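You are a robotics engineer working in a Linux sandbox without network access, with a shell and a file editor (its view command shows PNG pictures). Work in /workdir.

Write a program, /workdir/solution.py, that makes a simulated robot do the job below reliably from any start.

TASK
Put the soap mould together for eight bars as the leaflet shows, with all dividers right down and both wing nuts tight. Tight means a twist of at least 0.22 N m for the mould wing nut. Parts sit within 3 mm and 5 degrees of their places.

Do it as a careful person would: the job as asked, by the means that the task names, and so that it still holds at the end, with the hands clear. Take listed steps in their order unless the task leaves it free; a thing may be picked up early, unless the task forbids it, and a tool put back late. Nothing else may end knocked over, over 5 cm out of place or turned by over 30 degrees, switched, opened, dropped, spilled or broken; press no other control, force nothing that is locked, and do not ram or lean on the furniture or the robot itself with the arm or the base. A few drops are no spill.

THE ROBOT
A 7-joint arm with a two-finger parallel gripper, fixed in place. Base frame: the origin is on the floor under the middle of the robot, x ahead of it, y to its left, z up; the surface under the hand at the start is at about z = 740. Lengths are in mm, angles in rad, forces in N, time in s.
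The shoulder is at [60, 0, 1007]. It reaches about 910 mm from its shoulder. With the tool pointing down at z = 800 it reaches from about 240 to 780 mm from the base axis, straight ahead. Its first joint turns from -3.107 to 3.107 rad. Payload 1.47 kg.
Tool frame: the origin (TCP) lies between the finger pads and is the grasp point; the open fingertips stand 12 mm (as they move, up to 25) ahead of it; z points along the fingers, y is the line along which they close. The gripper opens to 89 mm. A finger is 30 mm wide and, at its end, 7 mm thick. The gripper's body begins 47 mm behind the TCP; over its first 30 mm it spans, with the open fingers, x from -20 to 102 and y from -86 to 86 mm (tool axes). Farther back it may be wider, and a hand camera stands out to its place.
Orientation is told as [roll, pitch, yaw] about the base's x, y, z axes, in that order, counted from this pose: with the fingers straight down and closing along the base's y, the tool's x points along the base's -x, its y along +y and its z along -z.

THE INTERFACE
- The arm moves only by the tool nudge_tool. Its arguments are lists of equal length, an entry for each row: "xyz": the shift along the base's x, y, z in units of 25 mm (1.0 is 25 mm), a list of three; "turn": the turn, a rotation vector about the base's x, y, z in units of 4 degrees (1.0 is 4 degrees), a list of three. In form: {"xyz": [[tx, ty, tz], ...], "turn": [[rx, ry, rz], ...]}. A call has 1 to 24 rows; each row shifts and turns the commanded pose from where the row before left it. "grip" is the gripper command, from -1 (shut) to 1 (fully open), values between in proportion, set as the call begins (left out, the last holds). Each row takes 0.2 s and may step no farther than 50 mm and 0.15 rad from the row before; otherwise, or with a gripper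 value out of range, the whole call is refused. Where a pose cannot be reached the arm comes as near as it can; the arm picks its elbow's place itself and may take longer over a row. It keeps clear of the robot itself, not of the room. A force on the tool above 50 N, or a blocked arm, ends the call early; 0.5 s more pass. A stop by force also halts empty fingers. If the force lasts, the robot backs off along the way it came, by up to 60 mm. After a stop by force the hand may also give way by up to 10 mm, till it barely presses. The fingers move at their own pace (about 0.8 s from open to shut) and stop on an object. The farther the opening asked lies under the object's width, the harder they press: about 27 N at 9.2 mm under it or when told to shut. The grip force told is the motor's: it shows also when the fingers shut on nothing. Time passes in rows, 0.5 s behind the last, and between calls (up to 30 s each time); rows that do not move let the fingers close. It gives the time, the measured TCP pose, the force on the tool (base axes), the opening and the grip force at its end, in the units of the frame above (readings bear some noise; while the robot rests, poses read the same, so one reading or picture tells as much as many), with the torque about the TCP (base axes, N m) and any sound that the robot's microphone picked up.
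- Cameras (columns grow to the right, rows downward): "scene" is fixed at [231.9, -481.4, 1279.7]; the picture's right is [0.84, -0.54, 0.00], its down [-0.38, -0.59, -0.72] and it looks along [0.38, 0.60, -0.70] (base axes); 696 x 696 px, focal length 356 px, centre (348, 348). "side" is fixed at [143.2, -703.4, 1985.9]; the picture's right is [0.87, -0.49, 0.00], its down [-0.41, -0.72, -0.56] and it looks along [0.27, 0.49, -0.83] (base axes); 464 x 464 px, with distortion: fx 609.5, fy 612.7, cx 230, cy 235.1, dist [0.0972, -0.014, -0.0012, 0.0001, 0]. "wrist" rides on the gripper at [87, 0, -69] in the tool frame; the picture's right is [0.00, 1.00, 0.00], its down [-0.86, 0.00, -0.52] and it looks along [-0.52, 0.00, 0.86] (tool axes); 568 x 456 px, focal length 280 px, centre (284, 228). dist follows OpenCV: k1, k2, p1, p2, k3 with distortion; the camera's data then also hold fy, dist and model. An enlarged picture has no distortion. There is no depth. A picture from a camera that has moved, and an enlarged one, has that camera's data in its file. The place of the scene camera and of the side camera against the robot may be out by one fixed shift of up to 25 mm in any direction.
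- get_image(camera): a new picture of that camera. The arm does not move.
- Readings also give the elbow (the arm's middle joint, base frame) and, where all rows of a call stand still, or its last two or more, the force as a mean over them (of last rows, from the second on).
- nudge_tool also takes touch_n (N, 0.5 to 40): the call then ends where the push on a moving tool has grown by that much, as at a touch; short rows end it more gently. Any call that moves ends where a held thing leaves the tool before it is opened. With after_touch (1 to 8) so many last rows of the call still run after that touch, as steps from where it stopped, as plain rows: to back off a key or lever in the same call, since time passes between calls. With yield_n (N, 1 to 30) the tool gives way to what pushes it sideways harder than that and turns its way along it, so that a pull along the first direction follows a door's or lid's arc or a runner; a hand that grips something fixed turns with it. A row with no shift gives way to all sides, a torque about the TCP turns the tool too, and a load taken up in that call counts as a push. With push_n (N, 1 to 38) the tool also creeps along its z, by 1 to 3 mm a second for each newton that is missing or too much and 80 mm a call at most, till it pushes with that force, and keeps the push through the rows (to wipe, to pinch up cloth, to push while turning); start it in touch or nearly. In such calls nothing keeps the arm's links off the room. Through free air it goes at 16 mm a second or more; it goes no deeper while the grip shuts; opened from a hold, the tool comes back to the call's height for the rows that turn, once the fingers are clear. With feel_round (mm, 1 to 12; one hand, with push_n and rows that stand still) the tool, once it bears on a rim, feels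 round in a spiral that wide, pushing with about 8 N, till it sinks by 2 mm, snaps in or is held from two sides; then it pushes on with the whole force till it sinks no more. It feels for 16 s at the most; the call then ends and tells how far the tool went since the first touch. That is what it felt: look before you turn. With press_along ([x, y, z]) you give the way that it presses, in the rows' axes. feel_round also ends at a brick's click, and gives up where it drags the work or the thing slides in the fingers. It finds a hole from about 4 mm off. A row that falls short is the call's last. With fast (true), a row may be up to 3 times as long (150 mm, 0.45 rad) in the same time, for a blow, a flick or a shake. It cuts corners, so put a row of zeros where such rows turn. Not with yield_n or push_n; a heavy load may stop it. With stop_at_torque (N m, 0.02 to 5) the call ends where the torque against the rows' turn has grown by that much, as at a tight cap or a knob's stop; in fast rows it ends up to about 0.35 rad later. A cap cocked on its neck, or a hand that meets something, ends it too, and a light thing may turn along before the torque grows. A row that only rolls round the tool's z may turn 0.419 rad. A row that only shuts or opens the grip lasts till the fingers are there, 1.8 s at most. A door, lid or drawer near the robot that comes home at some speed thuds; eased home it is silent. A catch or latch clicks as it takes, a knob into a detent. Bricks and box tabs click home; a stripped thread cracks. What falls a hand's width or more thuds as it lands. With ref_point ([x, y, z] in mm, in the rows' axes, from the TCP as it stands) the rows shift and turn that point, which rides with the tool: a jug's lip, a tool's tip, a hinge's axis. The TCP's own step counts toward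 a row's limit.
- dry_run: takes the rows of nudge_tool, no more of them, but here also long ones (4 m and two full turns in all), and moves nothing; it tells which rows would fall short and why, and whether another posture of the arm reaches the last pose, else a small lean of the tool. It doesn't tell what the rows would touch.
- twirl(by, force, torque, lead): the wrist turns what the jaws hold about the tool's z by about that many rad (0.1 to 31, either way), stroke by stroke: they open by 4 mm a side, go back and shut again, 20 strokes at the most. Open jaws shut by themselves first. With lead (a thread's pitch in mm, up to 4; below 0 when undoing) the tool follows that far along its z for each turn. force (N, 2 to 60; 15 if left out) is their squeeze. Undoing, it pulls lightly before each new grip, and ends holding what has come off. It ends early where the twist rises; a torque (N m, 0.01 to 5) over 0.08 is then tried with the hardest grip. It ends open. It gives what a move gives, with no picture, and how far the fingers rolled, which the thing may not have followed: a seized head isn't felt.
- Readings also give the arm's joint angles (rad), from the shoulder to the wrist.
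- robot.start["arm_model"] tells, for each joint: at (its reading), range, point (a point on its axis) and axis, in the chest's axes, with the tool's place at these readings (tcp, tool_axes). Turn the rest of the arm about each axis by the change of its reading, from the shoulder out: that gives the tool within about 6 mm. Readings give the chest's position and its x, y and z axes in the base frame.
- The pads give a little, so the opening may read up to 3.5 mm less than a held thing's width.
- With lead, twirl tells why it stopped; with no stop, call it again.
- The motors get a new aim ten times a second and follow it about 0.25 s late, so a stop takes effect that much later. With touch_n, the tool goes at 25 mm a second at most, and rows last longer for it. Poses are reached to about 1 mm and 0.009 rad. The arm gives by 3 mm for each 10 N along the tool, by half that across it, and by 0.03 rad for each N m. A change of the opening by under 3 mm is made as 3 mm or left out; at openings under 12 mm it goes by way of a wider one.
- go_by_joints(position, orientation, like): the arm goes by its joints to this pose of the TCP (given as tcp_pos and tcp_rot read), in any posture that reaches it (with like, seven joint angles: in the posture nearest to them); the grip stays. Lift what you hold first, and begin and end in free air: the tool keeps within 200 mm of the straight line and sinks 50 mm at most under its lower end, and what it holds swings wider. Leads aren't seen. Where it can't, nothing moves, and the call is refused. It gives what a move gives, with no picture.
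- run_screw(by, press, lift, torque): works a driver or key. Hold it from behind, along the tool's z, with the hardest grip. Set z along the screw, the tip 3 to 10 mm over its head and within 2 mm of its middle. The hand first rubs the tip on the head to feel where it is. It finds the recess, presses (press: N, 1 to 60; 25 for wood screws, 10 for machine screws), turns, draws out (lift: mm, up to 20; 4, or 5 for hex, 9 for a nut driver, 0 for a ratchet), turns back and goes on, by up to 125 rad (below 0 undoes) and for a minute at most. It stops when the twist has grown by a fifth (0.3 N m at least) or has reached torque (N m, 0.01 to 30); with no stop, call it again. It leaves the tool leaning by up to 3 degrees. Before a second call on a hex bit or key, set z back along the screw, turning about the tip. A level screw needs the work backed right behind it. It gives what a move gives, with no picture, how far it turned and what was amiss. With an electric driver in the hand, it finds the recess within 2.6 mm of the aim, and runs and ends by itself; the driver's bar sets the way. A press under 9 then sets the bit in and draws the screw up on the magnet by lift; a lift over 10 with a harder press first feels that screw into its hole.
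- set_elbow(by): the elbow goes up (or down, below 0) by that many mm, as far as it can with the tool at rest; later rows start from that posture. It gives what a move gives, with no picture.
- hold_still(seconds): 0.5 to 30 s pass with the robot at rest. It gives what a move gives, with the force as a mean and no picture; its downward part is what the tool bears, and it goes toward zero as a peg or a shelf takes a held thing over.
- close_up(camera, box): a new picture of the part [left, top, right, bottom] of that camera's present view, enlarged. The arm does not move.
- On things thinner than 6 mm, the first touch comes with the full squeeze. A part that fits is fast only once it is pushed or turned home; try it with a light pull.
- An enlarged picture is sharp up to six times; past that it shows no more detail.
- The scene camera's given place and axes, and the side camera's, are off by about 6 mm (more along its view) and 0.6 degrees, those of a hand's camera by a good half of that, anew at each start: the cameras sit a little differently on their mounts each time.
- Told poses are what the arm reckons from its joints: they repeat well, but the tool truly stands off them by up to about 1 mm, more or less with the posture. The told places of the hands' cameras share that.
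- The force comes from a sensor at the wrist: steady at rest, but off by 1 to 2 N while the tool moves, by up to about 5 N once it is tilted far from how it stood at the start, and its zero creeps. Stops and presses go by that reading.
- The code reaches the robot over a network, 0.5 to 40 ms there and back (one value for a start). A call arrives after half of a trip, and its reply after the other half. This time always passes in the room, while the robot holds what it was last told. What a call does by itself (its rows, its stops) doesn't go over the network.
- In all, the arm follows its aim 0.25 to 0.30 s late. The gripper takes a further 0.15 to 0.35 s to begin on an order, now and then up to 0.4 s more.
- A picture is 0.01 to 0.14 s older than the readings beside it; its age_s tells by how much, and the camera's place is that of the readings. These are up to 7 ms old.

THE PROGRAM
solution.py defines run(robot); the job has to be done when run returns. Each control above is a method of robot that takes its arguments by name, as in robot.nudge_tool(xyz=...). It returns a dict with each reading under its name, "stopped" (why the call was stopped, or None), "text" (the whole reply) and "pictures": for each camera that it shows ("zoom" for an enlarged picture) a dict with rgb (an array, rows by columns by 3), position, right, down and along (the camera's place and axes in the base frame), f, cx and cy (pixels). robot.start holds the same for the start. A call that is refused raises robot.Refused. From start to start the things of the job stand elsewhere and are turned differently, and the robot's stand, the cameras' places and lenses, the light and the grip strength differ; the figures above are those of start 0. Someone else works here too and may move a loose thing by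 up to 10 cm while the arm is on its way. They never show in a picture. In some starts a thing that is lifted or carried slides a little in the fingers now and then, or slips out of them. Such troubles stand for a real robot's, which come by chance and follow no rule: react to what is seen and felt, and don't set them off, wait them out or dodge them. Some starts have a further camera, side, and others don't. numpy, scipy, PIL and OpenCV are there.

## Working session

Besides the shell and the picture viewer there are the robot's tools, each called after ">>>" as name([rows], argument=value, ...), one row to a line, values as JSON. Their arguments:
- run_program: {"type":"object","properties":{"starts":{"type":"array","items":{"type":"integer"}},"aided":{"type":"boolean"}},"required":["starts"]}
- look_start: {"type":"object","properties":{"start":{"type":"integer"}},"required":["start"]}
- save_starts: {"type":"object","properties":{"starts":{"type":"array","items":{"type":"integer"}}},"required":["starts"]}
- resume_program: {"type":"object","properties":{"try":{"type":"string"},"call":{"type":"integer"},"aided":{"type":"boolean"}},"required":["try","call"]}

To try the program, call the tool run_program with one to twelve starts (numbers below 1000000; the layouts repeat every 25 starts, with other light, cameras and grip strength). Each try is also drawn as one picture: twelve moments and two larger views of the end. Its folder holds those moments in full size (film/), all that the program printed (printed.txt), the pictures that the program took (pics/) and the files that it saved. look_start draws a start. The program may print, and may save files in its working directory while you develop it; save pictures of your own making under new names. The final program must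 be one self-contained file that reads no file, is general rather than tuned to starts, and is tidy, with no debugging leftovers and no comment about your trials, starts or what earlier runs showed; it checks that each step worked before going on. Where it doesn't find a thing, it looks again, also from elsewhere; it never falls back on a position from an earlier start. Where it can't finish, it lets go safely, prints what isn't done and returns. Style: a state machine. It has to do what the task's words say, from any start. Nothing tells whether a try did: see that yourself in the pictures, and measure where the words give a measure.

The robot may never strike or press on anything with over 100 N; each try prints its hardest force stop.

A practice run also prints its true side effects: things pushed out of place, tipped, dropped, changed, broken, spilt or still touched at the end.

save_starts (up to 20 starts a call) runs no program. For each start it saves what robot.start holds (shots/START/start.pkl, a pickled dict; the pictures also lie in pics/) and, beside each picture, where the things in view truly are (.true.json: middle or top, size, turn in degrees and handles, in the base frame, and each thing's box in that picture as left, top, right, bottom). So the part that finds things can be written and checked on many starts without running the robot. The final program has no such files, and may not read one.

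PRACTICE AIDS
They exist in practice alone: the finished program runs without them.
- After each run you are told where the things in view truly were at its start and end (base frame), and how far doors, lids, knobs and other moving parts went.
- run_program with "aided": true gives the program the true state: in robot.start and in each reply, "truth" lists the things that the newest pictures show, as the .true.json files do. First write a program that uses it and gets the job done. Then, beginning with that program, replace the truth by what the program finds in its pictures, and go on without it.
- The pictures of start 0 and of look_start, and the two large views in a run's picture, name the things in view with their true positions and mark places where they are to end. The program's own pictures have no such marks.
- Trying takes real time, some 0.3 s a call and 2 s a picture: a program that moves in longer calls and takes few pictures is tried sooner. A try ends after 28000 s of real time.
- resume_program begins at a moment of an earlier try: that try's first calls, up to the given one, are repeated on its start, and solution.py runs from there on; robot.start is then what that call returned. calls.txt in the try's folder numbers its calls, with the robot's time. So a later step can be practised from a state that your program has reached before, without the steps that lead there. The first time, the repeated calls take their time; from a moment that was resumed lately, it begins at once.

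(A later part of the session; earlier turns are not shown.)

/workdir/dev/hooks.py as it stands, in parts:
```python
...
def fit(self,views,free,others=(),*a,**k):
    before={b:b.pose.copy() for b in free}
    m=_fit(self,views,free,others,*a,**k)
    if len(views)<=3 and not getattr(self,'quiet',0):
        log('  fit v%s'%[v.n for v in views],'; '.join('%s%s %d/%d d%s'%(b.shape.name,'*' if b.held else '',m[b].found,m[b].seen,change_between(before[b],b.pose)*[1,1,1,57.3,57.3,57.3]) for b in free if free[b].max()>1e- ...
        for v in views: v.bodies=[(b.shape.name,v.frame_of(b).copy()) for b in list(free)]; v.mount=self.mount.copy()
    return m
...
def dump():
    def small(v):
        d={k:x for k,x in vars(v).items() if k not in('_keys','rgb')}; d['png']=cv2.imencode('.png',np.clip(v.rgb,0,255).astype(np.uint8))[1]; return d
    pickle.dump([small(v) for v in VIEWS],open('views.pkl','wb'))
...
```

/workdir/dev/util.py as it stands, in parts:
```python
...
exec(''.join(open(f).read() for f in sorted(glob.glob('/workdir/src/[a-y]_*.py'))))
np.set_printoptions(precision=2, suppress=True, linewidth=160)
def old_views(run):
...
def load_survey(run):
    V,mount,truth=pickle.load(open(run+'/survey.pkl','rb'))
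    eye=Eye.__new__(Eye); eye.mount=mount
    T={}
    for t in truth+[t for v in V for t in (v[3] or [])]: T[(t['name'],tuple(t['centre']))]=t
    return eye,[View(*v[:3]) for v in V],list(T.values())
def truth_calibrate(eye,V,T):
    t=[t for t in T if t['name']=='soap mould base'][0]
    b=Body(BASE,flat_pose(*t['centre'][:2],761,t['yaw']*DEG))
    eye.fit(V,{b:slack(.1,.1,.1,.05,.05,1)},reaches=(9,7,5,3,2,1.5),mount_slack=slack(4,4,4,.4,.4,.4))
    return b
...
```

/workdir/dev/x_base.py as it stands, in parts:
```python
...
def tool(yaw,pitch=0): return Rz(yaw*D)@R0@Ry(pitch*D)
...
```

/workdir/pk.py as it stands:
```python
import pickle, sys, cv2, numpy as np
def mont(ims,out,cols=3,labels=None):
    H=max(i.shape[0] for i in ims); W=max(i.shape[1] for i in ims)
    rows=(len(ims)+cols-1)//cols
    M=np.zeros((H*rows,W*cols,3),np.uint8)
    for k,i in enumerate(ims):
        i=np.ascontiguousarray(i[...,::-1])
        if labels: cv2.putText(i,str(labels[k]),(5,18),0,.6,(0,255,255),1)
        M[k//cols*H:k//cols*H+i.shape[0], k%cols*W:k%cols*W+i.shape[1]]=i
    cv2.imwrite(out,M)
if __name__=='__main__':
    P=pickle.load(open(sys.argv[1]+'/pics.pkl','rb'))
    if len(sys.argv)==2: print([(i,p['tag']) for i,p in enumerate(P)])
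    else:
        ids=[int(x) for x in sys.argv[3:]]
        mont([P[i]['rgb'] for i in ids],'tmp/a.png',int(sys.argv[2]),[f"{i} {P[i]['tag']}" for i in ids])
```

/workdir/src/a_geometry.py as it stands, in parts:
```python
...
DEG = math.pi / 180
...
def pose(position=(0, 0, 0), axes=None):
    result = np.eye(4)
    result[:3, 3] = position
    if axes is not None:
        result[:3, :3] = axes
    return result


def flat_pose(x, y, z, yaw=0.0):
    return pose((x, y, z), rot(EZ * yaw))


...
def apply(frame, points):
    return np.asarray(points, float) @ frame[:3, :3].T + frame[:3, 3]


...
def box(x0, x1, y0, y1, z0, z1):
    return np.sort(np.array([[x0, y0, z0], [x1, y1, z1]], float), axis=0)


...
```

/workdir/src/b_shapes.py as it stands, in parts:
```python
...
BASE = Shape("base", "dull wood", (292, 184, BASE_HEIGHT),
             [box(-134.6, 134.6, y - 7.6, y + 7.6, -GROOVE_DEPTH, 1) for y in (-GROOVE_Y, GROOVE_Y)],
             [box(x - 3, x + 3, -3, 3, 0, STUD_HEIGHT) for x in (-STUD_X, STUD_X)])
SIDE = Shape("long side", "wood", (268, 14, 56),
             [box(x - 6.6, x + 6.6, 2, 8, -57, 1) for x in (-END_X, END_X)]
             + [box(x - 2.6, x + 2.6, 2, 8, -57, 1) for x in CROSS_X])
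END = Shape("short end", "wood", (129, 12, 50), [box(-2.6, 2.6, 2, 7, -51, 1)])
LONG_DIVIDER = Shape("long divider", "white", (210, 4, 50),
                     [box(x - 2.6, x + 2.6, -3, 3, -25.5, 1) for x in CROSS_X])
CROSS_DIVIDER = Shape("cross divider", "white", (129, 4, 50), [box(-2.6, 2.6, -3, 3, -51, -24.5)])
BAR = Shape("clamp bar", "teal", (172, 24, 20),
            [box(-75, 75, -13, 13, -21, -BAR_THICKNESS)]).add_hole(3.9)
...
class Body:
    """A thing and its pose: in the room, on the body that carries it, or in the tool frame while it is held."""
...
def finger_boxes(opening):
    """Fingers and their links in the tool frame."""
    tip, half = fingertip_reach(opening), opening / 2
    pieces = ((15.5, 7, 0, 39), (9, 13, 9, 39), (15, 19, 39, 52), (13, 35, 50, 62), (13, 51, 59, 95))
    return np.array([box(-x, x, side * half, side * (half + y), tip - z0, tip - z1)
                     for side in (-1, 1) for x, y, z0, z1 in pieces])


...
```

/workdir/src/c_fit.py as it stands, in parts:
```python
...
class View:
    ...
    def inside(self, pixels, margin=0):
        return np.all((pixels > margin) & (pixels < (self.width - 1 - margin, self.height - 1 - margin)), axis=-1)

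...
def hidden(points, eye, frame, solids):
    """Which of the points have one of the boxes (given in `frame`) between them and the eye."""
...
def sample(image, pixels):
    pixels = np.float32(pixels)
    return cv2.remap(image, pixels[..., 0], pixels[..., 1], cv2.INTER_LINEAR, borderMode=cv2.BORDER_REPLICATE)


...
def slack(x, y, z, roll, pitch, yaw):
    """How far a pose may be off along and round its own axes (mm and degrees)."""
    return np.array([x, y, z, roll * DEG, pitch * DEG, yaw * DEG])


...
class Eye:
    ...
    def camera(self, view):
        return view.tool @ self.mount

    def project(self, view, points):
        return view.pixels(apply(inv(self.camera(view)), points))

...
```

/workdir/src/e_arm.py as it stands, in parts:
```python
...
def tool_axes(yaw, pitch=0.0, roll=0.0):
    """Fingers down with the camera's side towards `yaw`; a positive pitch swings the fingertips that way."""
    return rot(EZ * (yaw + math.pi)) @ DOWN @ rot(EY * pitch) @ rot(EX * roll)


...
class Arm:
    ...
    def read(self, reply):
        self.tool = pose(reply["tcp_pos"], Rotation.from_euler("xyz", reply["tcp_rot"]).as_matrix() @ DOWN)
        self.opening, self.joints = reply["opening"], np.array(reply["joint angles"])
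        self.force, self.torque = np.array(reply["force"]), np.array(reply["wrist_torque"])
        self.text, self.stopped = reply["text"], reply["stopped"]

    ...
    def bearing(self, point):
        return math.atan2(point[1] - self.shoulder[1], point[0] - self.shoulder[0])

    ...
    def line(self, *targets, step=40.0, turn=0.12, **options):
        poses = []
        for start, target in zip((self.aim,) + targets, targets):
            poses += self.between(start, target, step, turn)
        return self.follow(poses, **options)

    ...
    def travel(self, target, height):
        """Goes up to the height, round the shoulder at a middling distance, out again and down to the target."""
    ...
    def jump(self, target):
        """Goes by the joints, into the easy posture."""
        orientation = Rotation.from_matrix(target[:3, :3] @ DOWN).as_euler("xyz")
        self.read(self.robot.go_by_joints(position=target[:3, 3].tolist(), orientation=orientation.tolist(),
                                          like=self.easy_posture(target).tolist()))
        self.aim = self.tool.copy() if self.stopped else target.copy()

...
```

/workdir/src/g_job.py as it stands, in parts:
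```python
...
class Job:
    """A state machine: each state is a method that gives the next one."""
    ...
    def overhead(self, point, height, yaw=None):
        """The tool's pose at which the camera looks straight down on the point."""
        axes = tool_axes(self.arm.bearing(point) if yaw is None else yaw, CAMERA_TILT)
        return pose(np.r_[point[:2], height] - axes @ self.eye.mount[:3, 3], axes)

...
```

View /workdir/tmp/a.png

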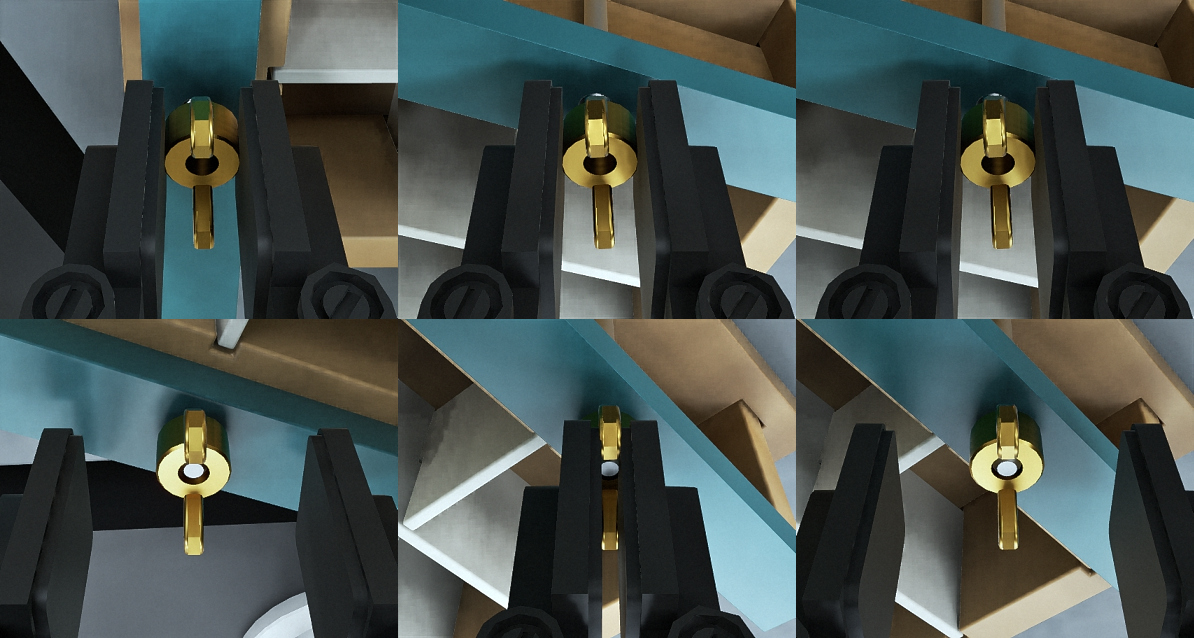

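```bash
cd /workdir && cat > dev/x8.py <<'E'
SPOTS=((-52,480),(-34,630),(-17,400),(0,630),(17,400),(34,630),(52,480))
def survey(self):
    arm=self.arm; V=[]; r=arm.robot
    def shot():
        p=r.get_image(camera='wrist'); q=dict(p['pictures']['wrist']); V.append((q,arm.tool.copy(),arm.opening,p.get('truth')))
    arm.line(pose(np.r_[arm.tool[:2,3],1060],arm.tool[:3,:3]))
    for k,(az,d) in enumerate(SPOTS):
        T=self.overhead(arm.shoulder+d*np.array([math.cos(az*DEG),math.sin(az*DEG),0]),1170)
        if k==0: arm.jump(T)
        else: arm.line(T)
        arm.line(T); shot()
    t=[t for t in r.all.values() if 'base' in t['name']][0]; middle=np.array(t['centre'],float); bearing=arm.bearing(middle)
    for turn in (-90 * DEG, 90 * DEG):
        arm.travel(pose(np.r_[middle[:2], 935], tool_axes(bearing + turn)), 935); shot()
    pickle.dump((V,self.eye.mount,r.start['truth']),open('survey.pkl','wb'))
Job.survey=survey
E
./mk dev/x8.py
```

```text
(no output)
```

>>> run_program(starts=[25,26,27,28,29,30,31,32,33,34,35,36], aided=true)

```text
start 25: the program ran to its end; ended at 42 s after 32 calls; force stops 0; side effects: none; picture: runs/013_start25/film.png
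truly, at the start (base frame, mm): soap mould base middle [529.0, 79.0, 786.0], turned -11.0 degrees; long mould side middle [409.0, 455.0, 772.0], turned -46.0 degrees; long mould side middle [627.0, 248.0, 768.0], turned 178.0 degrees; short mould end middle [535.0, -137.0, 771.0], turned -180.0 degrees; short mould end middle [535.0, -313.0, 771.0], turned 0.0 degrees; long divider middle [535.0, 382.0, 771.0], turned -90.0 degrees; cross divider middle [535.0, -181.0, 771.0], turned 0.0 degrees; cross divider middle [535.0, -225.0, 771.0], turned 0.0 degrees; cross divider middle [535.0, -269.0, 771.0], turned 0.0 degrees; teal clamp bar middle [742.0, 292.0, 750.0], turned -3.0 degrees; teal clamp bar middle [740.0, -289.0, 750.0], turned 76.0 degrees; mould wing nut middle [533.0, -462.0, 748.0], turned 54.0 degrees; mould wing nut middle [550.0, -377.0, 748.0], turned -15.0 degrees
truly, at the end (base frame, mm): soap mould base middle [529.0, 79.0, 786.0], turned -11.0 degrees; long mould side middle [409.0, 455.0, 772.0], turned -46.0 degrees; long mould side middle [627.0, 248.0, 768.0], turned 178.0 degrees; short mould end middle [535.0, -137.0, 771.0], turned -180.0 degrees; short mould end middle [535.0, -313.0, 771.0], turned 0.0 degrees; long divider middle [535.0, 382.0, 771.0], turned -90.0 degrees; cross divider middle [535.0, -181.0, 771.0], turned 0.0 degrees; cross divider middle [535.0, -225.0, 771.0], turned 0.0 degrees; cross divider middle [535.0, -269.0, 771.0], turned 0.0 degrees; teal clamp bar middle [742.0, 292.0, 750.0], turned -3.0 degrees; teal clamp bar middle [740.0, -289.0, 750.0], turned 76.0 degrees; mould wing nut middle [533.0, -462.0, 748.0], turned 54.0 degrees; mould wing nut middle [550.0, -377.0, 748.0], turned -15.0 degrees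; soap mould leaflet middle [957.0, -23.0, 873.0], turned -89.0 degrees

start 26: the program ran to its end; ended at 44 s after 32 calls; force stops 0; side effects: none; picture: runs/013_start26/film.png
truly, at the start (base frame, mm): soap mould base middle [590.0, -1.0, 786.0], turned 30.0 degrees; long mould side middle [729.0, 339.0, 768.0], turned -100.0 degrees; long mould side middle [381.0, 279.0, 772.0], turned -152.0 degrees; short mould end middle [535.0, -187.0, 771.0], turned -180.0 degrees; short mould end middle [535.0, -363.0, 771.0], turned 0.0 degrees; long divider middle [535.0, 332.0, 771.0], turned -90.0 degrees; cross divider middle [535.0, -231.0, 771.0], turned 0.0 degrees; cross divider middle [535.0, -275.0, 771.0], turned 0.0 degrees; cross divider middle [535.0, -319.0, 771.0], turned 0.0 degrees; teal clamp bar middle [636.0, 307.0, 750.0], turned -93.0 degrees; teal clamp bar middle [708.0, -234.0, 750.0], turned -165.0 degrees; mould wing nut middle [530.0, -491.0, 748.0], turned 10.0 degrees; mould wing nut middle [477.0, -424.0, 749.0], turned 20.0 degrees
truly, at the end (base frame, mm): soap mould base middle [590.0, -1.0, 786.0], turned 30.0 degrees; long mould side middle [729.0, 339.0, 768.0], turned -100.0 degrees; long mould side middle [381.0, 279.0, 772.0], turned -152.0 degrees; short mould end middle [535.0, -187.0, 771.0], turned -180.0 degrees; short mould end middle [535.0, -363.0, 771.0], turned 0.0 degrees; long divider middle [535.0, 332.0, 771.0], turned -90.0 degrees; cross divider middle [535.0, -231.0, 771.0], turned 0.0 degrees; cross divider middle [535.0, -275.0, 771.0], turned 0.0 degrees; cross divider middle [535.0, -319.0, 771.0], turned 0.0 degrees; teal clamp bar middle [636.0, 307.0, 750.0],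 turned -93.0 degrees; teal clamp bar middle [708.0, -234.0, 750.0], turned -165.0 degrees; mould wing nut middle [530.0, -491.0, 748.0], turned 10.0 degrees; mould wing nut middle [477.0, -424.0, 749.0], turned 20.0 degrees; soap mould leaflet middle [946.0, 61.0, 873.0], turned -89.0 degrees

start 27: the program ran to its end; ended at 43 s after 32 calls; force stops 0; side effects: none; picture: runs/013_start27/film.png
truly, at the start (base frame, mm): soap mould base middle [586.0, 31.0, 786.0], turned -87.0 degrees; long mould side middle [485.0, 332.0, 774.0], turned -90.0 degrees; long mould side middle [354.0, 214.0, 768.0], turned -118.0 degrees; short mould end middle [535.0, -187.0, 771.0], turned -180.0 degrees; short mould end middle [535.0, -363.0, 771.0], turned 0.0 degrees; long divider middle [535.0, 332.0, 771.0], turned -90.0 degrees; cross divider middle [535.0, -231.0, 771.0], turned 0.0 degrees; cross divider middle [535.0, -275.0, 771.0], turned 0.0 degrees; cross divider middle [535.0, -319.0, 771.0], turned 0.0 degrees; teal clamp bar middle [780.0, 247.0, 750.0], turned 19.0 degrees; teal clamp bar middle [672.0, -227.0, 750.0], turned -84.0 degrees; mould wing nut middle [395.0, -508.0, 748.0], turned -56.0 degrees; mould wing nut middle [600.0, -423.0, 748.0], turned -49.0 degrees; soap mould leaflet middle [848.0, -89.0, 873.0], turned -78.0 degrees
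truly, at the end (base frame, mm): soap mould base middle [586.0, 31.0, 786.0], turned -87.0 degrees; long mould side middle [485.0, 332.0, 774.0], turned -90.0 degrees; long mould side middle [354.0, 214.0, 768.0], turned -118.0 degrees; short mould end middle [535.0, -187.0, 771.0], turned -180.0 degrees; short mould end middle [535.0, -363.0, 771.0], turned 0.0 degrees; long divider middle [535.0, 332.0, 771.0], turned -90.0 degrees; cross divider middle [535.0, -231.0, 771.0], turned 0.0 degrees; cross divider middle [535.0, -275.0, 771.0], turned 0.0 degrees; cross divider middle [535.0, -319.0, 771.0], turned 0.0 degrees; teal clamp bar middle [780.0, 247.0, 750.0], turned 19.0 degrees; teal clamp bar middle [672.0, -227.0, 750.0], turned -84.0 degrees; mould wing nut middle [395.0, -508.0, 748.0], turned -56.0 degrees; mould wing nut middle [600.0, -423.0, 748.0], turned -49.0 degrees; soap mould leaflet middle [848.0, -89.0, 873.0], turned -78.0 degrees

start 28: the program ran to its end; ended at 39 s after 32 calls; force stops 0; side effects: none; picture: runs/013_start28/film.png
truly, at the start (base frame, mm): soap mould base middle [518.0, 84.0, 786.0], turned 178.0 degrees; long mould side middle [437.0, 350.0, 768.0], turned -97.0 degrees; long mould side middle [635.0, 432.0, 774.0], turned 90.0 degrees; short mould end middle [585.0, -87.0, 771.0], turned -180.0 degrees; short mould end middle [585.0, -263.0, 771.0], turned 0.0 degrees; long divider middle [585.0, 432.0, 771.0], turned -90.0 degrees; cross divider middle [585.0, -131.0, 771.0], turned 0.0 degrees; cross divider middle [585.0, -175.0, 771.0], turned 0.0 degrees; cross divider middle [585.0, -219.0, 771.0], turned 0.0 degrees; teal clamp bar middle [783.0, 211.0, 750.0], turned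 -17.0 degrees; teal clamp bar middle [758.0, -153.0, 750.0], turned 70.0 degrees; mould wing nut middle [597.0, -394.0, 748.0], turned -18.0 degrees; mould wing nut middle [597.0, -295.0, 747.0], turned -167.0 degrees
truly, at the end (base frame, mm): soap mould base middle [518.0, 84.0, 786.0], turned 178.0 degrees; long mould side middle [437.0, 350.0, 768.0], turned -97.0 degrees; long mould side middle [635.0, 432.0, 774.0], turned 90.0 degrees; short mould end middle [585.0, -87.0, 771.0], turned -180.0 degrees; short mould end middle [585.0, -263.0, 771.0], turned 0.0 degrees; long divider middle [585.0, 432.0, 771.0], turned -90.0 degrees; cross divider middle [585.0, -131.0, 771.0], turned 0.0 degrees; cross divider middle [585.0, -175.0, 771.0], turned 0.0 degrees; cross divider middle [585.0, -219.0, 771.0], turned 0.0 degrees; teal clamp bar middle [783.0, 211.0, 750.0], turned -17.0 degrees; teal clamp bar middle [758.0, -153.0, 750.0], turned 70.0 degrees; mould wing nut middle [597.0, -394.0, 748.0], turned -18.0 degrees; mould wing nut middle [597.0, -295.0, 747.0], turned -167.0 degrees

start 29: the program ran to its end; ended at 43 s after 32 calls; force stops 0; side effects: none; picture: runs/013_start29/film.png
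truly, at the start (base frame, mm): soap mould base middle [566.0, 24.0, 786.0], turned -175.0 degrees; long mould side middle [298.0, 240.0, 768.0], turned 73.0 degrees; long mould side middle [585.0, 282.0, 774.0], turned 90.0 degrees; short mould end middle [535.0, -237.0, 771.0], turned -180.0 degrees; short mould end middle [535.0, -413.0, 771.0], turned 0.0 degrees; long divider middle [535.0, 282.0, 771.0], turned -90.0 degrees; cross divider middle [535.0, -281.0, 771.0], turned 0.0 degrees; cross divider middle [535.0, -325.0, 771.0], turned 0.0 degrees; cross divider middle [535.0, -369.0, 771.0], turned 0.0 degrees; teal clamp bar middle [723.0, 340.0, 750.0], turned -34.0 degrees; teal clamp bar middle [735.0, -334.0, 750.0], turned 106.0 degrees; mould wing nut middle [439.0, -454.0, 748.0], turned -69.0 degrees; mould wing nut middle [514.0, -486.0, 748.0], turned -3.0 degrees
truly, at the end (base frame, mm): soap mould base middle [566.0, 24.0, 786.0], turned -175.0 degrees; long mould side middle [298.0, 240.0, 768.0], turned 73.0 degrees; long mould side middle [585.0, 282.0, 774.0], turned 90.0 degrees; short mould end middle [535.0, -237.0, 771.0], turned -180.0 degrees; short mould end middle [535.0, -413.0, 771.0], turned 0.0 degrees; long divider middle [535.0, 282.0, 771.0], turned -90.0 degrees; cross divider middle [535.0, -281.0, 771.0], turned 0.0 degrees; cross divider middle [535.0, -325.0, 771.0], turned 0.0 degrees; cross divider middle [535.0, -369.0, 771.0], turned 0.0 degrees; teal clamp bar middle [723.0, 340.0, 750.0], turned -34.0 degrees; teal clamp bar middle [735.0, -334.0, 750.0], turned 106.0 degrees; mould wing nut middle [439.0, -454.0, 748.0], turned -69.0 degrees; mould wing nut middle [514.0, -486.0, 748.0], turned -3.0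 degrees; soap mould leaflet middle [882.0, -14.0, 873.0], turned -91.0 degrees

start 30: the program ran to its end; ended at 43 s after 32 calls; force stops 0; side effects: none; picture: runs/013_start30/film.png
truly, at the start (base frame, mm): soap mould base middle [602.0, 12.0, 786.0], turned -5.0 degrees; long mould side middle [435.0, 448.0, 768.0], turned -120.0 degrees; long mould side middle [379.0, 68.0, 768.0], turned -105.0 degrees; short mould end middle [535.0, -187.0, 771.0], turned -180.0 degrees; short mould end middle [535.0, -363.0, 771.0], turned 0.0 degrees; long divider middle [535.0, 332.0, 771.0], turned -90.0 degrees; cross divider middle [535.0, -231.0, 771.0], turned 0.0 degrees; cross divider middle [535.0, -275.0, 771.0], turned 0.0 degrees; cross divider middle [535.0, -319.0, 771.0], turned 0.0 degrees; teal clamp bar middle [767.0, 225.0, 750.0], turned 74.0 degrees; teal clamp bar middle [845.0, -190.0, 750.0], turned 20.0 degrees; mould wing nut middle [344.0, -333.0, 748.0], turned 177.0 degrees; mould wing nut middle [397.0, -301.0, 748.0], turned 9.0 degrees
truly, at the end (base frame, mm): soap mould base middle [602.0, 12.0, 786.0], turned -5.0 degrees; long mould side middle [435.0, 448.0, 768.0], turned -120.0 degrees; long mould side middle [379.0, 68.0, 768.0], turned -105.0 degrees; short mould end middle [535.0, -187.0, 771.0], turned -180.0 degrees; short mould end middle [535.0, -363.0, 771.0], turned 0.0 degrees; long divider middle [535.0, 332.0, 771.0], turned -90.0 degrees; cross divider middle [535.0, -231.0, 771.0], turned 0.0 degrees; cross divider middle [535.0, -275.0, 771.0], turned 0.0 degrees; cross divider middle [535.0, -319.0, 771.0], turned 0.0 degrees; teal clamp bar middle [767.0, 225.0, 750.0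], turned 74.0 degrees; teal clamp bar middle [845.0, -190.0, 750.0], turned 20.0 degrees; mould wing nut middle [344.0, -333.0, 748.0], turned 177.0 degrees; mould wing nut middle [397.0, -301.0, 748.0], turned 9.0 degrees; soap mould leaflet middle [939.0, 108.0, 873.0], turned -84.0 degrees

start 31: the program ran to its end; ended at 42 s after 32 calls; force stops 0; side effects: none; picture: runs/013_start31/film.png
truly, at the start (base frame, mm): soap mould base middle [546.0, 3.0, 786.0], turned 89.0 degrees; long mould side middle [286.0, 143.0, 768.0], turned -67.0 degrees; long mould side middle [585.0, 332.0, 774.0], turned 90.0 degrees; short mould end middle [535.0, -187.0, 771.0], turned -180.0 degrees; short mould end middle [535.0, -363.0, 771.0], turned 0.0 degrees; long divider middle [535.0, 332.0, 771.0], turned -90.0 degrees; cross divider middle [535.0, -231.0, 771.0], turned 0.0 degrees; cross divider middle [535.0, -275.0, 771.0], turned 0.0 degrees; cross divider middle [535.0, -319.0, 771.0], turned 0.0 degrees; teal clamp bar middle [671.0, 317.0, 750.0], turned -74.0 degrees; teal clamp bar middle [695.0, -182.0, 750.0], turned 103.0 degrees; mould wing nut middle [441.0, -416.0, 748.0], turned 148.0 degrees; mould wing nut middle [583.0, -479.0, 748.0], turned -19.0 degrees
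truly, at the end (base frame, mm): soap mould base middle [546.0, 3.0, 786.0], turned 89.0 degrees; long mould side middle [286.0, 143.0, 768.0], turned -67.0 degrees; long mould side middle [585.0, 332.0, 774.0], turned 90.0 degrees; short mould end middle [535.0, -187.0, 771.0], turned -180.0 degrees; short mould end middle [535.0, -363.0, 771.0], turned 0.0 degrees; long divider middle [535.0, 332.0, 771.0], turned -90.0 degrees; cross divider middle [535.0, -231.0, 771.0], turned 0.0 degrees; cross divider middle [535.0, -275.0, 771.0], turned 0.0 degrees; cross divider middle [535.0, -319.0, 771.0], turned 0.0 degrees; teal clamp bar middle [671.0, 317.0, 750.0], turned -74.0 degrees; teal clamp bar middle [695.0, -182.0, 750.0], turned 103.0 degrees; mould wing nut middle [441.0, -416.0, 748.0], turned 148.0 degrees; mould wing nut middle [583.0, -479.0, 748.0], turned -19.0 degrees; soap mould leaflet middle [890.0, 112.0, 873.0], turned -100.0 degrees

start 32: the program ran to its end; ended at 39 s after 32 calls; force stops 0; side effects: none; picture: runs/013_start32/film.png
truly, at the start (base frame, mm): soap mould base middle [395.0, 27.0, 786.0], turned -24.0 degrees; long mould side middle [409.0, 212.0, 768.0], turned -1.0 degrees; long mould side middle [409.0, 416.0, 768.0], turned -119.0 degrees; short mould end middle [535.0, -137.0, 771.0], turned -180.0 degrees; short mould end middle [535.0, -313.0, 771.0], turned 0.0 degrees; long divider middle [535.0, 382.0, 771.0], turned -90.0 degrees; cross divider middle [535.0, -181.0, 771.0], turned 0.0 degrees; cross divider middle [535.0, -225.0, 771.0], turned 0.0 degrees; cross divider middle [535.0, -269.0, 771.0], turned 0.0 degrees; teal clamp bar middle [759.0, 388.0, 750.0], turned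 16.0 degrees; teal clamp bar middle [722.0, -317.0, 750.0], turned -124.0 degrees; mould wing nut middle [487.0, -409.0, 748.0], turned -21.0 degrees; mould wing nut middle [589.0, -387.0, 748.0], turned 143.0 degrees
truly, at the end (base frame, mm): soap mould base middle [395.0, 27.0, 786.0], turned -24.0 degrees; long mould side middle [409.0, 212.0, 768.0], turned -1.0 degrees; long mould side middle [409.0, 416.0, 768.0], turned -119.0 degrees; short mould end middle [535.0, -137.0, 771.0], turned -180.0 degrees; short mould end middle [535.0, -313.0, 771.0], turned 0.0 degrees; long divider middle [535.0, 382.0, 771.0], turned -90.0 degrees; cross divider middle [535.0, -181.0, 771.0], turned 0.0 degrees; cross divider middle [535.0, -225.0, 771.0], turned 0.0 degrees; cross divider middle [535.0, -269.0, 771.0], turned 0.0 degrees; teal clamp bar middle [759.0, 388.0, 750.0], turned 16.0 degrees; teal clamp bar middle [722.0, -317.0, 750.0], turned -124.0 degrees; mould wing nut middle [487.0, -409.0, 748.0], turned -21.0 degrees; mould wing nut middle [589.0, -387.0, 748.0], turned 143.0 degrees

start 33: the program ran to its end; ended at 43 s after 32 calls; force stops 0; side effects: none; picture: runs/013_start33/film.png
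truly, at the start (base frame, mm): soap mould base middle [484.0, 200.0, 786.0], turned -167.0 degrees; long mould side middle [402.0, 368.0, 768.0], turned -175.0 degrees; long mould side middle [585.0, 532.0, 774.0], turned 90.0 degrees; short mould end middle [535.0, 13.0, 771.0], turned -180.0 degrees; short mould end middle [535.0, -163.0, 771.0], turned 0.0 degrees; long divider middle [535.0, 532.0, 771.0], turned -90.0 degrees; cross divider middle [535.0, -31.0, 771.0], turned 0.0 degrees; cross divider middle [535.0, -75.0, 771.0], turned 0.0 degrees; cross divider middle [535.0, -119.0, 771.0], turned 0.0 degrees; teal clamp bar middle [740.0, 408.0, 750.0], turned 56.0 degrees; teal clamp bar middle [664.0, -96.0, 750.0], turned 73.0 degrees; mould wing nut middle [319.0, -240.0, 748.0], turned -46.0 degrees; mould wing nut middle [731.0, -261.0, 748.0], turned -88.0 degrees
truly, at the end (base frame, mm): soap mould base middle [484.0, 200.0, 786.0], turned -167.0 degrees; long mould side middle [402.0, 368.0, 768.0], turned -175.0 degrees; long mould side middle [585.0, 532.0, 774.0], turned 90.0 degrees; short mould end middle [535.0, 13.0, 771.0], turned -180.0 degrees; short mould end middle [535.0, -163.0, 771.0], turned 0.0 degrees; long divider middle [535.0, 532.0, 771.0], turned -90.0 degrees; cross divider middle [535.0, -31.0, 771.0], turned 0.0 degrees; cross divider middle [535.0, -75.0, 771.0], turned 0.0 degrees; cross divider middle [535.0, -119.0, 771.0], turned 0.0 degrees; teal clamp bar middle [740.0, 408.0, 750.0], turned 56.0 degrees; teal clamp bar middle [664.0, -96.0, 750.0], turned 73.0 degrees; mould wing nut middle [319.0, -240.0, 748.0], turned -46.0 degrees; mould wing nut middle [731.0, -261.0, 748.0], turned -88.0 degrees

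start 34: the program ran to its end; ended at 43 s after 31 calls; force stops 0; side effects: none; picture: runs/013_start34/film.png
truly, at the start (base frame, mm): soap mould base middle [446.0, 84.0, 786.0], turned 4.0 degrees; long mould side middle [435.0, 406.0, 768.0], turned -90.0 degrees; long mould side middle [585.0, 382.0, 774.0], turned 90.0 degrees; short mould end middle [535.0, -137.0, 771.0], turned -180.0 degrees; short mould end middle [535.0, -313.0, 771.0], turned 0.0 degrees; long divider middle [535.0, 382.0, 771.0], turned -90.0 degrees; cross divider middle [535.0, -181.0, 771.0], turned 0.0 degrees; cross divider middle [535.0, -225.0, 771.0], turned 0.0 degrees; cross divider middle [535.0, -269.0, 771.0], turned 0.0 degrees; teal clamp bar middle [673.0, 317.0, 750.0], turned -86.0 degrees; teal clamp bar middle [826.0, -237.0, 750.0], turned -151.0 degrees; mould wing nut middle [311.0, -374.0, 748.0], turned -107.0 degrees; mould wing nut middle [345.0, -253.0, 748.0], turned -106.0 degrees; soap mould leaflet middle [881.0, 83.0, 873.0], turned -74.0 degrees
truly, at the end (base frame, mm): soap mould base middle [446.0, 84.0, 786.0], turned 4.0 degrees; long mould side middle [435.0, 406.0, 768.0], turned -90.0 degrees; long mould side middle [585.0, 382.0, 774.0], turned 90.0 degrees; short mould end middle [535.0, -137.0, 771.0], turned -180.0 degrees; short mould end middle [535.0, -313.0, 771.0], turned 0.0 degrees; long divider middle [535.0, 382.0, 771.0], turned -90.0 degrees; cross divider middle [535.0, -181.0, 771.0], turned 0.0 degrees; cross divider middle [535.0, -225.0, 771.0], turned 0.0 degrees; cross divider middle [535.0, -269.0, 771.0], turned 0.0 degrees; teal clamp bar middle [673.0, 317.0, 750.0], turned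 -86.0 degrees; teal clamp bar middle [826.0, -237.0, 750.0], turned -151.0 degrees; mould wing nut middle [311.0, -374.0, 748.0], turned -107.0 degrees; mould wing nut middle [345.0, -253.0, 748.0], turned -106.0 degrees; soap mould leaflet middle [881.0, 83.0, 873.0], turned -74.0 degrees

start 35: the program ran to its end; ended at 41 s after 32 calls; force stops 0; side effects: none; picture: runs/013_start35/film.png
truly, at the start (base frame, mm): soap mould base middle [457.0, 117.0, 786.0], turned -168.0 degrees; long mould side middle [392.0, 412.0, 768.0], turned -55.0 degrees; long mould side middle [585.0, 432.0, 774.0], turned 90.0 degrees; short mould end middle [535.0, -87.0, 771.0], turned -180.0 degrees; short mould end middle [535.0, -263.0, 771.0], turned 0.0 degrees; long divider middle [535.0, 432.0, 771.0], turned -90.0 degrees; cross divider middle [535.0, -131.0, 771.0], turned 0.0 degrees; cross divider middle [535.0, -175.0, 771.0], turned 0.0 degrees; cross divider middle [535.0, -219.0, 771.0], turned 0.0 degrees; teal clamp bar middle [756.0, 399.0, 750.0], turned -139.0 degrees; teal clamp bar middle [711.0, -161.0, 750.0], turned 2.0 degrees; mould wing nut middle [503.0, -363.0, 748.0], turned 96.0 degrees; mould wing nut middle [684.0, -255.0, 748.0], turned 130.0 degrees
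truly, at the end (base frame, mm): soap mould base middle [457.0, 117.0, 786.0], turned -168.0 degrees; long mould side middle [392.0, 412.0, 768.0], turned -55.0 degrees; long mould side middle [585.0, 432.0, 774.0], turned 90.0 degrees; short mould end middle [535.0, -87.0, 771.0], turned -180.0 degrees; short mould end middle [535.0, -263.0, 771.0], turned 0.0 degrees; long divider middle [535.0, 432.0, 771.0], turned -90.0 degrees; cross divider middle [535.0, -131.0, 771.0], turned 0.0 degrees; cross divider middle [535.0, -175.0, 771.0], turned 0.0 degrees; cross divider middle [535.0, -219.0, 771.0], turned 0.0 degrees; teal clamp bar middle [756.0, 399.0, 750.0], turned -139.0 degrees; teal clamp bar middle [711.0, -161.0, 750.0], turned 2.0 degrees; mould wing nut middle [503.0, -363.0, 748.0], turned 96.0 degrees; mould wing nut middle [684.0, -255.0, 748.0], turned 130.0 degrees

start 36: the program ran to its end; ended at 44 s after 32 calls; force stops 0; side effects: none; picture: runs/013_start36/film.png
truly, at the start (base frame, mm): soap mould base middle [655.0, -10.0, 786.0], turned 8.0 degrees; long mould side middle [406.0, 245.0, 768.0], turned -101.0 degrees; long mould side middle [585.0, 332.0, 774.0], turned 90.0 degrees; short mould end middle [535.0, -187.0, 771.0], turned -180.0 degrees; short mould end middle [535.0, -363.0, 771.0], turned 0.0 degrees; long divider middle [535.0, 332.0, 771.0], turned -90.0 degrees; cross divider middle [535.0, -231.0, 771.0], turned 0.0 degrees; cross divider middle [535.0, -275.0, 771.0], turned 0.0 degrees; cross divider middle [535.0, -319.0, 771.0], turned 0.0 degrees; teal clamp bar middle [712.0, 243.0, 750.0], turned -21.0 degrees; teal clamp bar middle [718.0, -301.0, 750.0], turned -137.0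 degrees; mould wing nut middle [464.0, -431.0, 748.0], turned -34.0 degrees; mould wing nut middle [541.0, -472.0, 749.0], turned -21.0 degrees
truly, at the end (base frame, mm): soap mould base middle [655.0, -10.0, 786.0], turned 8.0 degrees; long mould side middle [406.0, 245.0, 768.0], turned -101.0 degrees; long mould side middle [585.0, 332.0, 774.0], turned 90.0 degrees; short mould end middle [535.0, -187.0, 771.0], turned -180.0 degrees; short mould end middle [535.0, -363.0, 771.0], turned 0.0 degrees; long divider middle [535.0, 332.0, 771.0], turned -90.0 degrees; cross divider middle [535.0, -231.0, 771.0], turned 0.0 degrees; cross divider middle [535.0, -275.0, 771.0], turned 0.0 degrees; cross divider middle [535.0, -319.0, 771.0], turned 0.0 degrees; teal clamp bar middle [712.0, 243.0, 750.0], turned -21.0 degrees; teal clamp bar middle [718.0, -301.0, 750.0], turned -137.0 degrees; mould wing nut middle [464.0, -431.0, 748.0], turned -34.0 degrees; mould wing nut middle [541.0, -472.0, 749.0], turned -21.0 degrees; soap mould leaflet middle [933.0, 16.0, 873.0], turned -91.0 degrees
```

```bash
cd /workdir && cat > dev/t13.py <<'E'
exec(open('/workdir/dev/util.py').read())
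import matplotlib; 
E
python3 -c "import matplotlib" 2>&1; cat > dev/t13.py <<'E'
exec(open('/workdir/dev/util.py').read())
SH={'long mould side':SIDE,'short mould end':END,'long divider':LONG_DIVIDER,'cross divider':CROSS_DIVIDER,'teal clamp bar':BAR}
def bal(view):
    p=view.rgb[::3,::3].reshape(-1,3); s=p.sum(axis=1)
    k=(np.ptp(p,axis=1)<0.12*s)&(s>150)&(s<570)
    return np.median(p[k],axis=0)
S={}
for run in sorted(glob.glob('runs/013_*'))+sorted(glob.glob('runs/006_*')):
    eye,V,T=load_survey(run); b=truth_calibrate(eye,V,T); B=[b]
    for t in T:
        if t['name'] in SH:
            s=SH[t['name']]; x=Body(s,flat_pose(*t['centre'][:2],t['centre'][2]+s.size[2]/2,t['yaw']*DEG)); eye.fit(V[:7],{x:slack(1,1,1,.3,2,1)},reaches=(2,1.5)); B.append(x)
    c=[x for x in B if x.shape is LONG_DIVIDER][0].pose[:3,3]
    for v in V[:7]:
        g=bal(v); im=v.rgb/g; E=eye.camera(v)[:3,3]
        def add(n,P):
            u=eye.project(v,P); k=v.inside(u,3)&(u[:,1]<420)&~hidden(P,E,v.tool,finger_boxes(v.opening)+box(-3,3,-3,3,-3,3))
            for o in B: k&=~hidden(P+[0,0,.5],E,o.pose,o.shape.solids)
            if k.any(): S.setdefault(n,[]).extend(sample(im,u[None])[0][k])
        for x in B:
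            y=-3 if x.shape is SIDE else -2 if x.shape is END else 0
            add(x.shape.name,apply(x.pose,[(f*x.shape.size[0],y,0) for f in (-.45,-.3,-.1,.1,.3,.45)]))
            if x.shape is not BASE:
              for sd in (-1,1): add(x.shape.name+' face',apply(x.pose,[(f*x.shape.size[0],sd*(x.shape.size[1]/2+.6),-x.shape.size[2]*.4) for f in (-.45,-.3,-.1,.1,.3,.45)]))
        add('rackA',np.array([[c[0]+dx,c[1]+dy,746] for dx in (-50,-25,25,50) for dy in (-50,0,50)]))
        add('table',np.array([[x,y,740] for x in (260,700,800) for y in (-560,620)],float))
for n,p in S.items():
    p=np.array(p); s=p.sum(axis=1); q=lambda a:np.percentile(a,[2,10,50,90,98])
    print('%-19s'%n,'lum',q(s/3),'r-b',q((p[:,0]-p[:,2])/s),'g-b',q((p[:,1]-p[:,2])/s),'r-g',q((p[:,0]-p[:,1])/s))
E
sed -i 's/linewidth=160/linewidth=200/' dev/util.py; python3 dev/t13.py
```

```text
Traceback (most recent call last):
  File "<string>", line 1, in <module>
    import matplotlib
ModuleNotFoundError: No module named 'matplotlib'
short end           lum [1.12 1.21 1.44 1.74 1.88] r-b [0.1  0.13 0.19 0.24 0.26] g-b [0.04 0.06 0.1  0.13 0.14] r-g [0.06 0.06 0.09 0.12 0.12]
short end face      lum [0.4  0.47 0.62 0.91 1.12] r-b [0.12 0.18 0.24 0.28 0.3 ] g-b [0.06 0.09 0.11 0.13 0.15] r-g [0.07 0.1  0.13 0.15 0.16]
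cross divider       lum [1.61 1.83 2.09 2.35 2.44] r-b [0.   0.01 0.03 0.04 0.05] g-b [-0.01 -0.01  0.01  0.02  0.02] r-g [0.   0.01 0.02 0.03 0.04]
cross divider face  lum [0.62 0.74 1.06 1.48 1.74] r-b [0.02 0.03 0.05 0.11 0.17] g-b [0.   0.01 0.02 0.05 0.07] r-g [0.01 0.02 0.03 0.06 0.1 ]
clamp bar           lum [0.62 0.69 0.93 1.29 1.46] r-b [-0.21 -0.2  -0.16 -0.09 -0.06] g-b [-0.05 -0.04 -0.02 -0.01  0.  ] r-g [-0.19 -0.18 -0.14 -0.07 -0.05]
clamp bar face      lum [0.2  0.27 0.45 0.74 1.04] r-b [-0.25 -0.23 -0.14 -0.08 -0.06] g-b [-0.05 -0.04 -0.02 -0.    0.01] r-g [-0.23 -0.2  -0.12 -0.06 -0.05]
table               lum [0.52 0.74 1.04 1.22 1.3 ] r-b [-0.05 -0.02 -0.01  0.01  0.13] g-b [-0.02 -0.02 -0.01  0.03  0.04] r-g [-0.03 -0.02  0.    0.01  0.1 ]
base                lum [0.78 0.89 1.24 1.48 1.56] r-b [0.11 0.13 0.17 0.21 0.23] g-b [0.04 0.06 0.09 0.11 0.11] r-g [0.05 0.07 0.08 0.1  0.12]
long side face      lum [0.53 0.62 0.86 1.11 1.27] r-b [0.06 0.11 0.2  0.26 0.29] g-b [0.03 0.06 0.11 0.13 0.14] r-g [0.02 0.05 0.1  0.13 0.15]
long side           lum [1.18 1.27 1.46 1.7  1.85] r-b [0.06 0.09 0.12 0.16 0.18] g-b [0.04 0.05 0.07 0.09 0.1 ] r-g [0.02 0.03 0.05 0.07 0.07]
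long divider        lum [1.59 1.64 1.83 2.17 2.35] r-b [-0.02 -0.    0.02  0.04  0.05] g-b [-0.01 -0.    0.01  0.02  0.02] r-g [-0.02 -0.    0.01  0.02  0.03]
long divider face   lum [0.82 0.99 1.36 1.69 1.82] r-b [-0.01  0.01  0.04  0.06  0.08] g-b [-0.    0.    0.02  0.03  0.04] r-g [-0.01  0.01  0.02  0.04  0.05]
rackA               lum [0.27 0.42 0.72 0.98 1.12] r-b [0.09 0.13 0.19 0.24 0.27] g-b [0.02 0.03 0.06 0.08 0.09] r-g [0.07 0.1  0.13 0.17 0.18]
```

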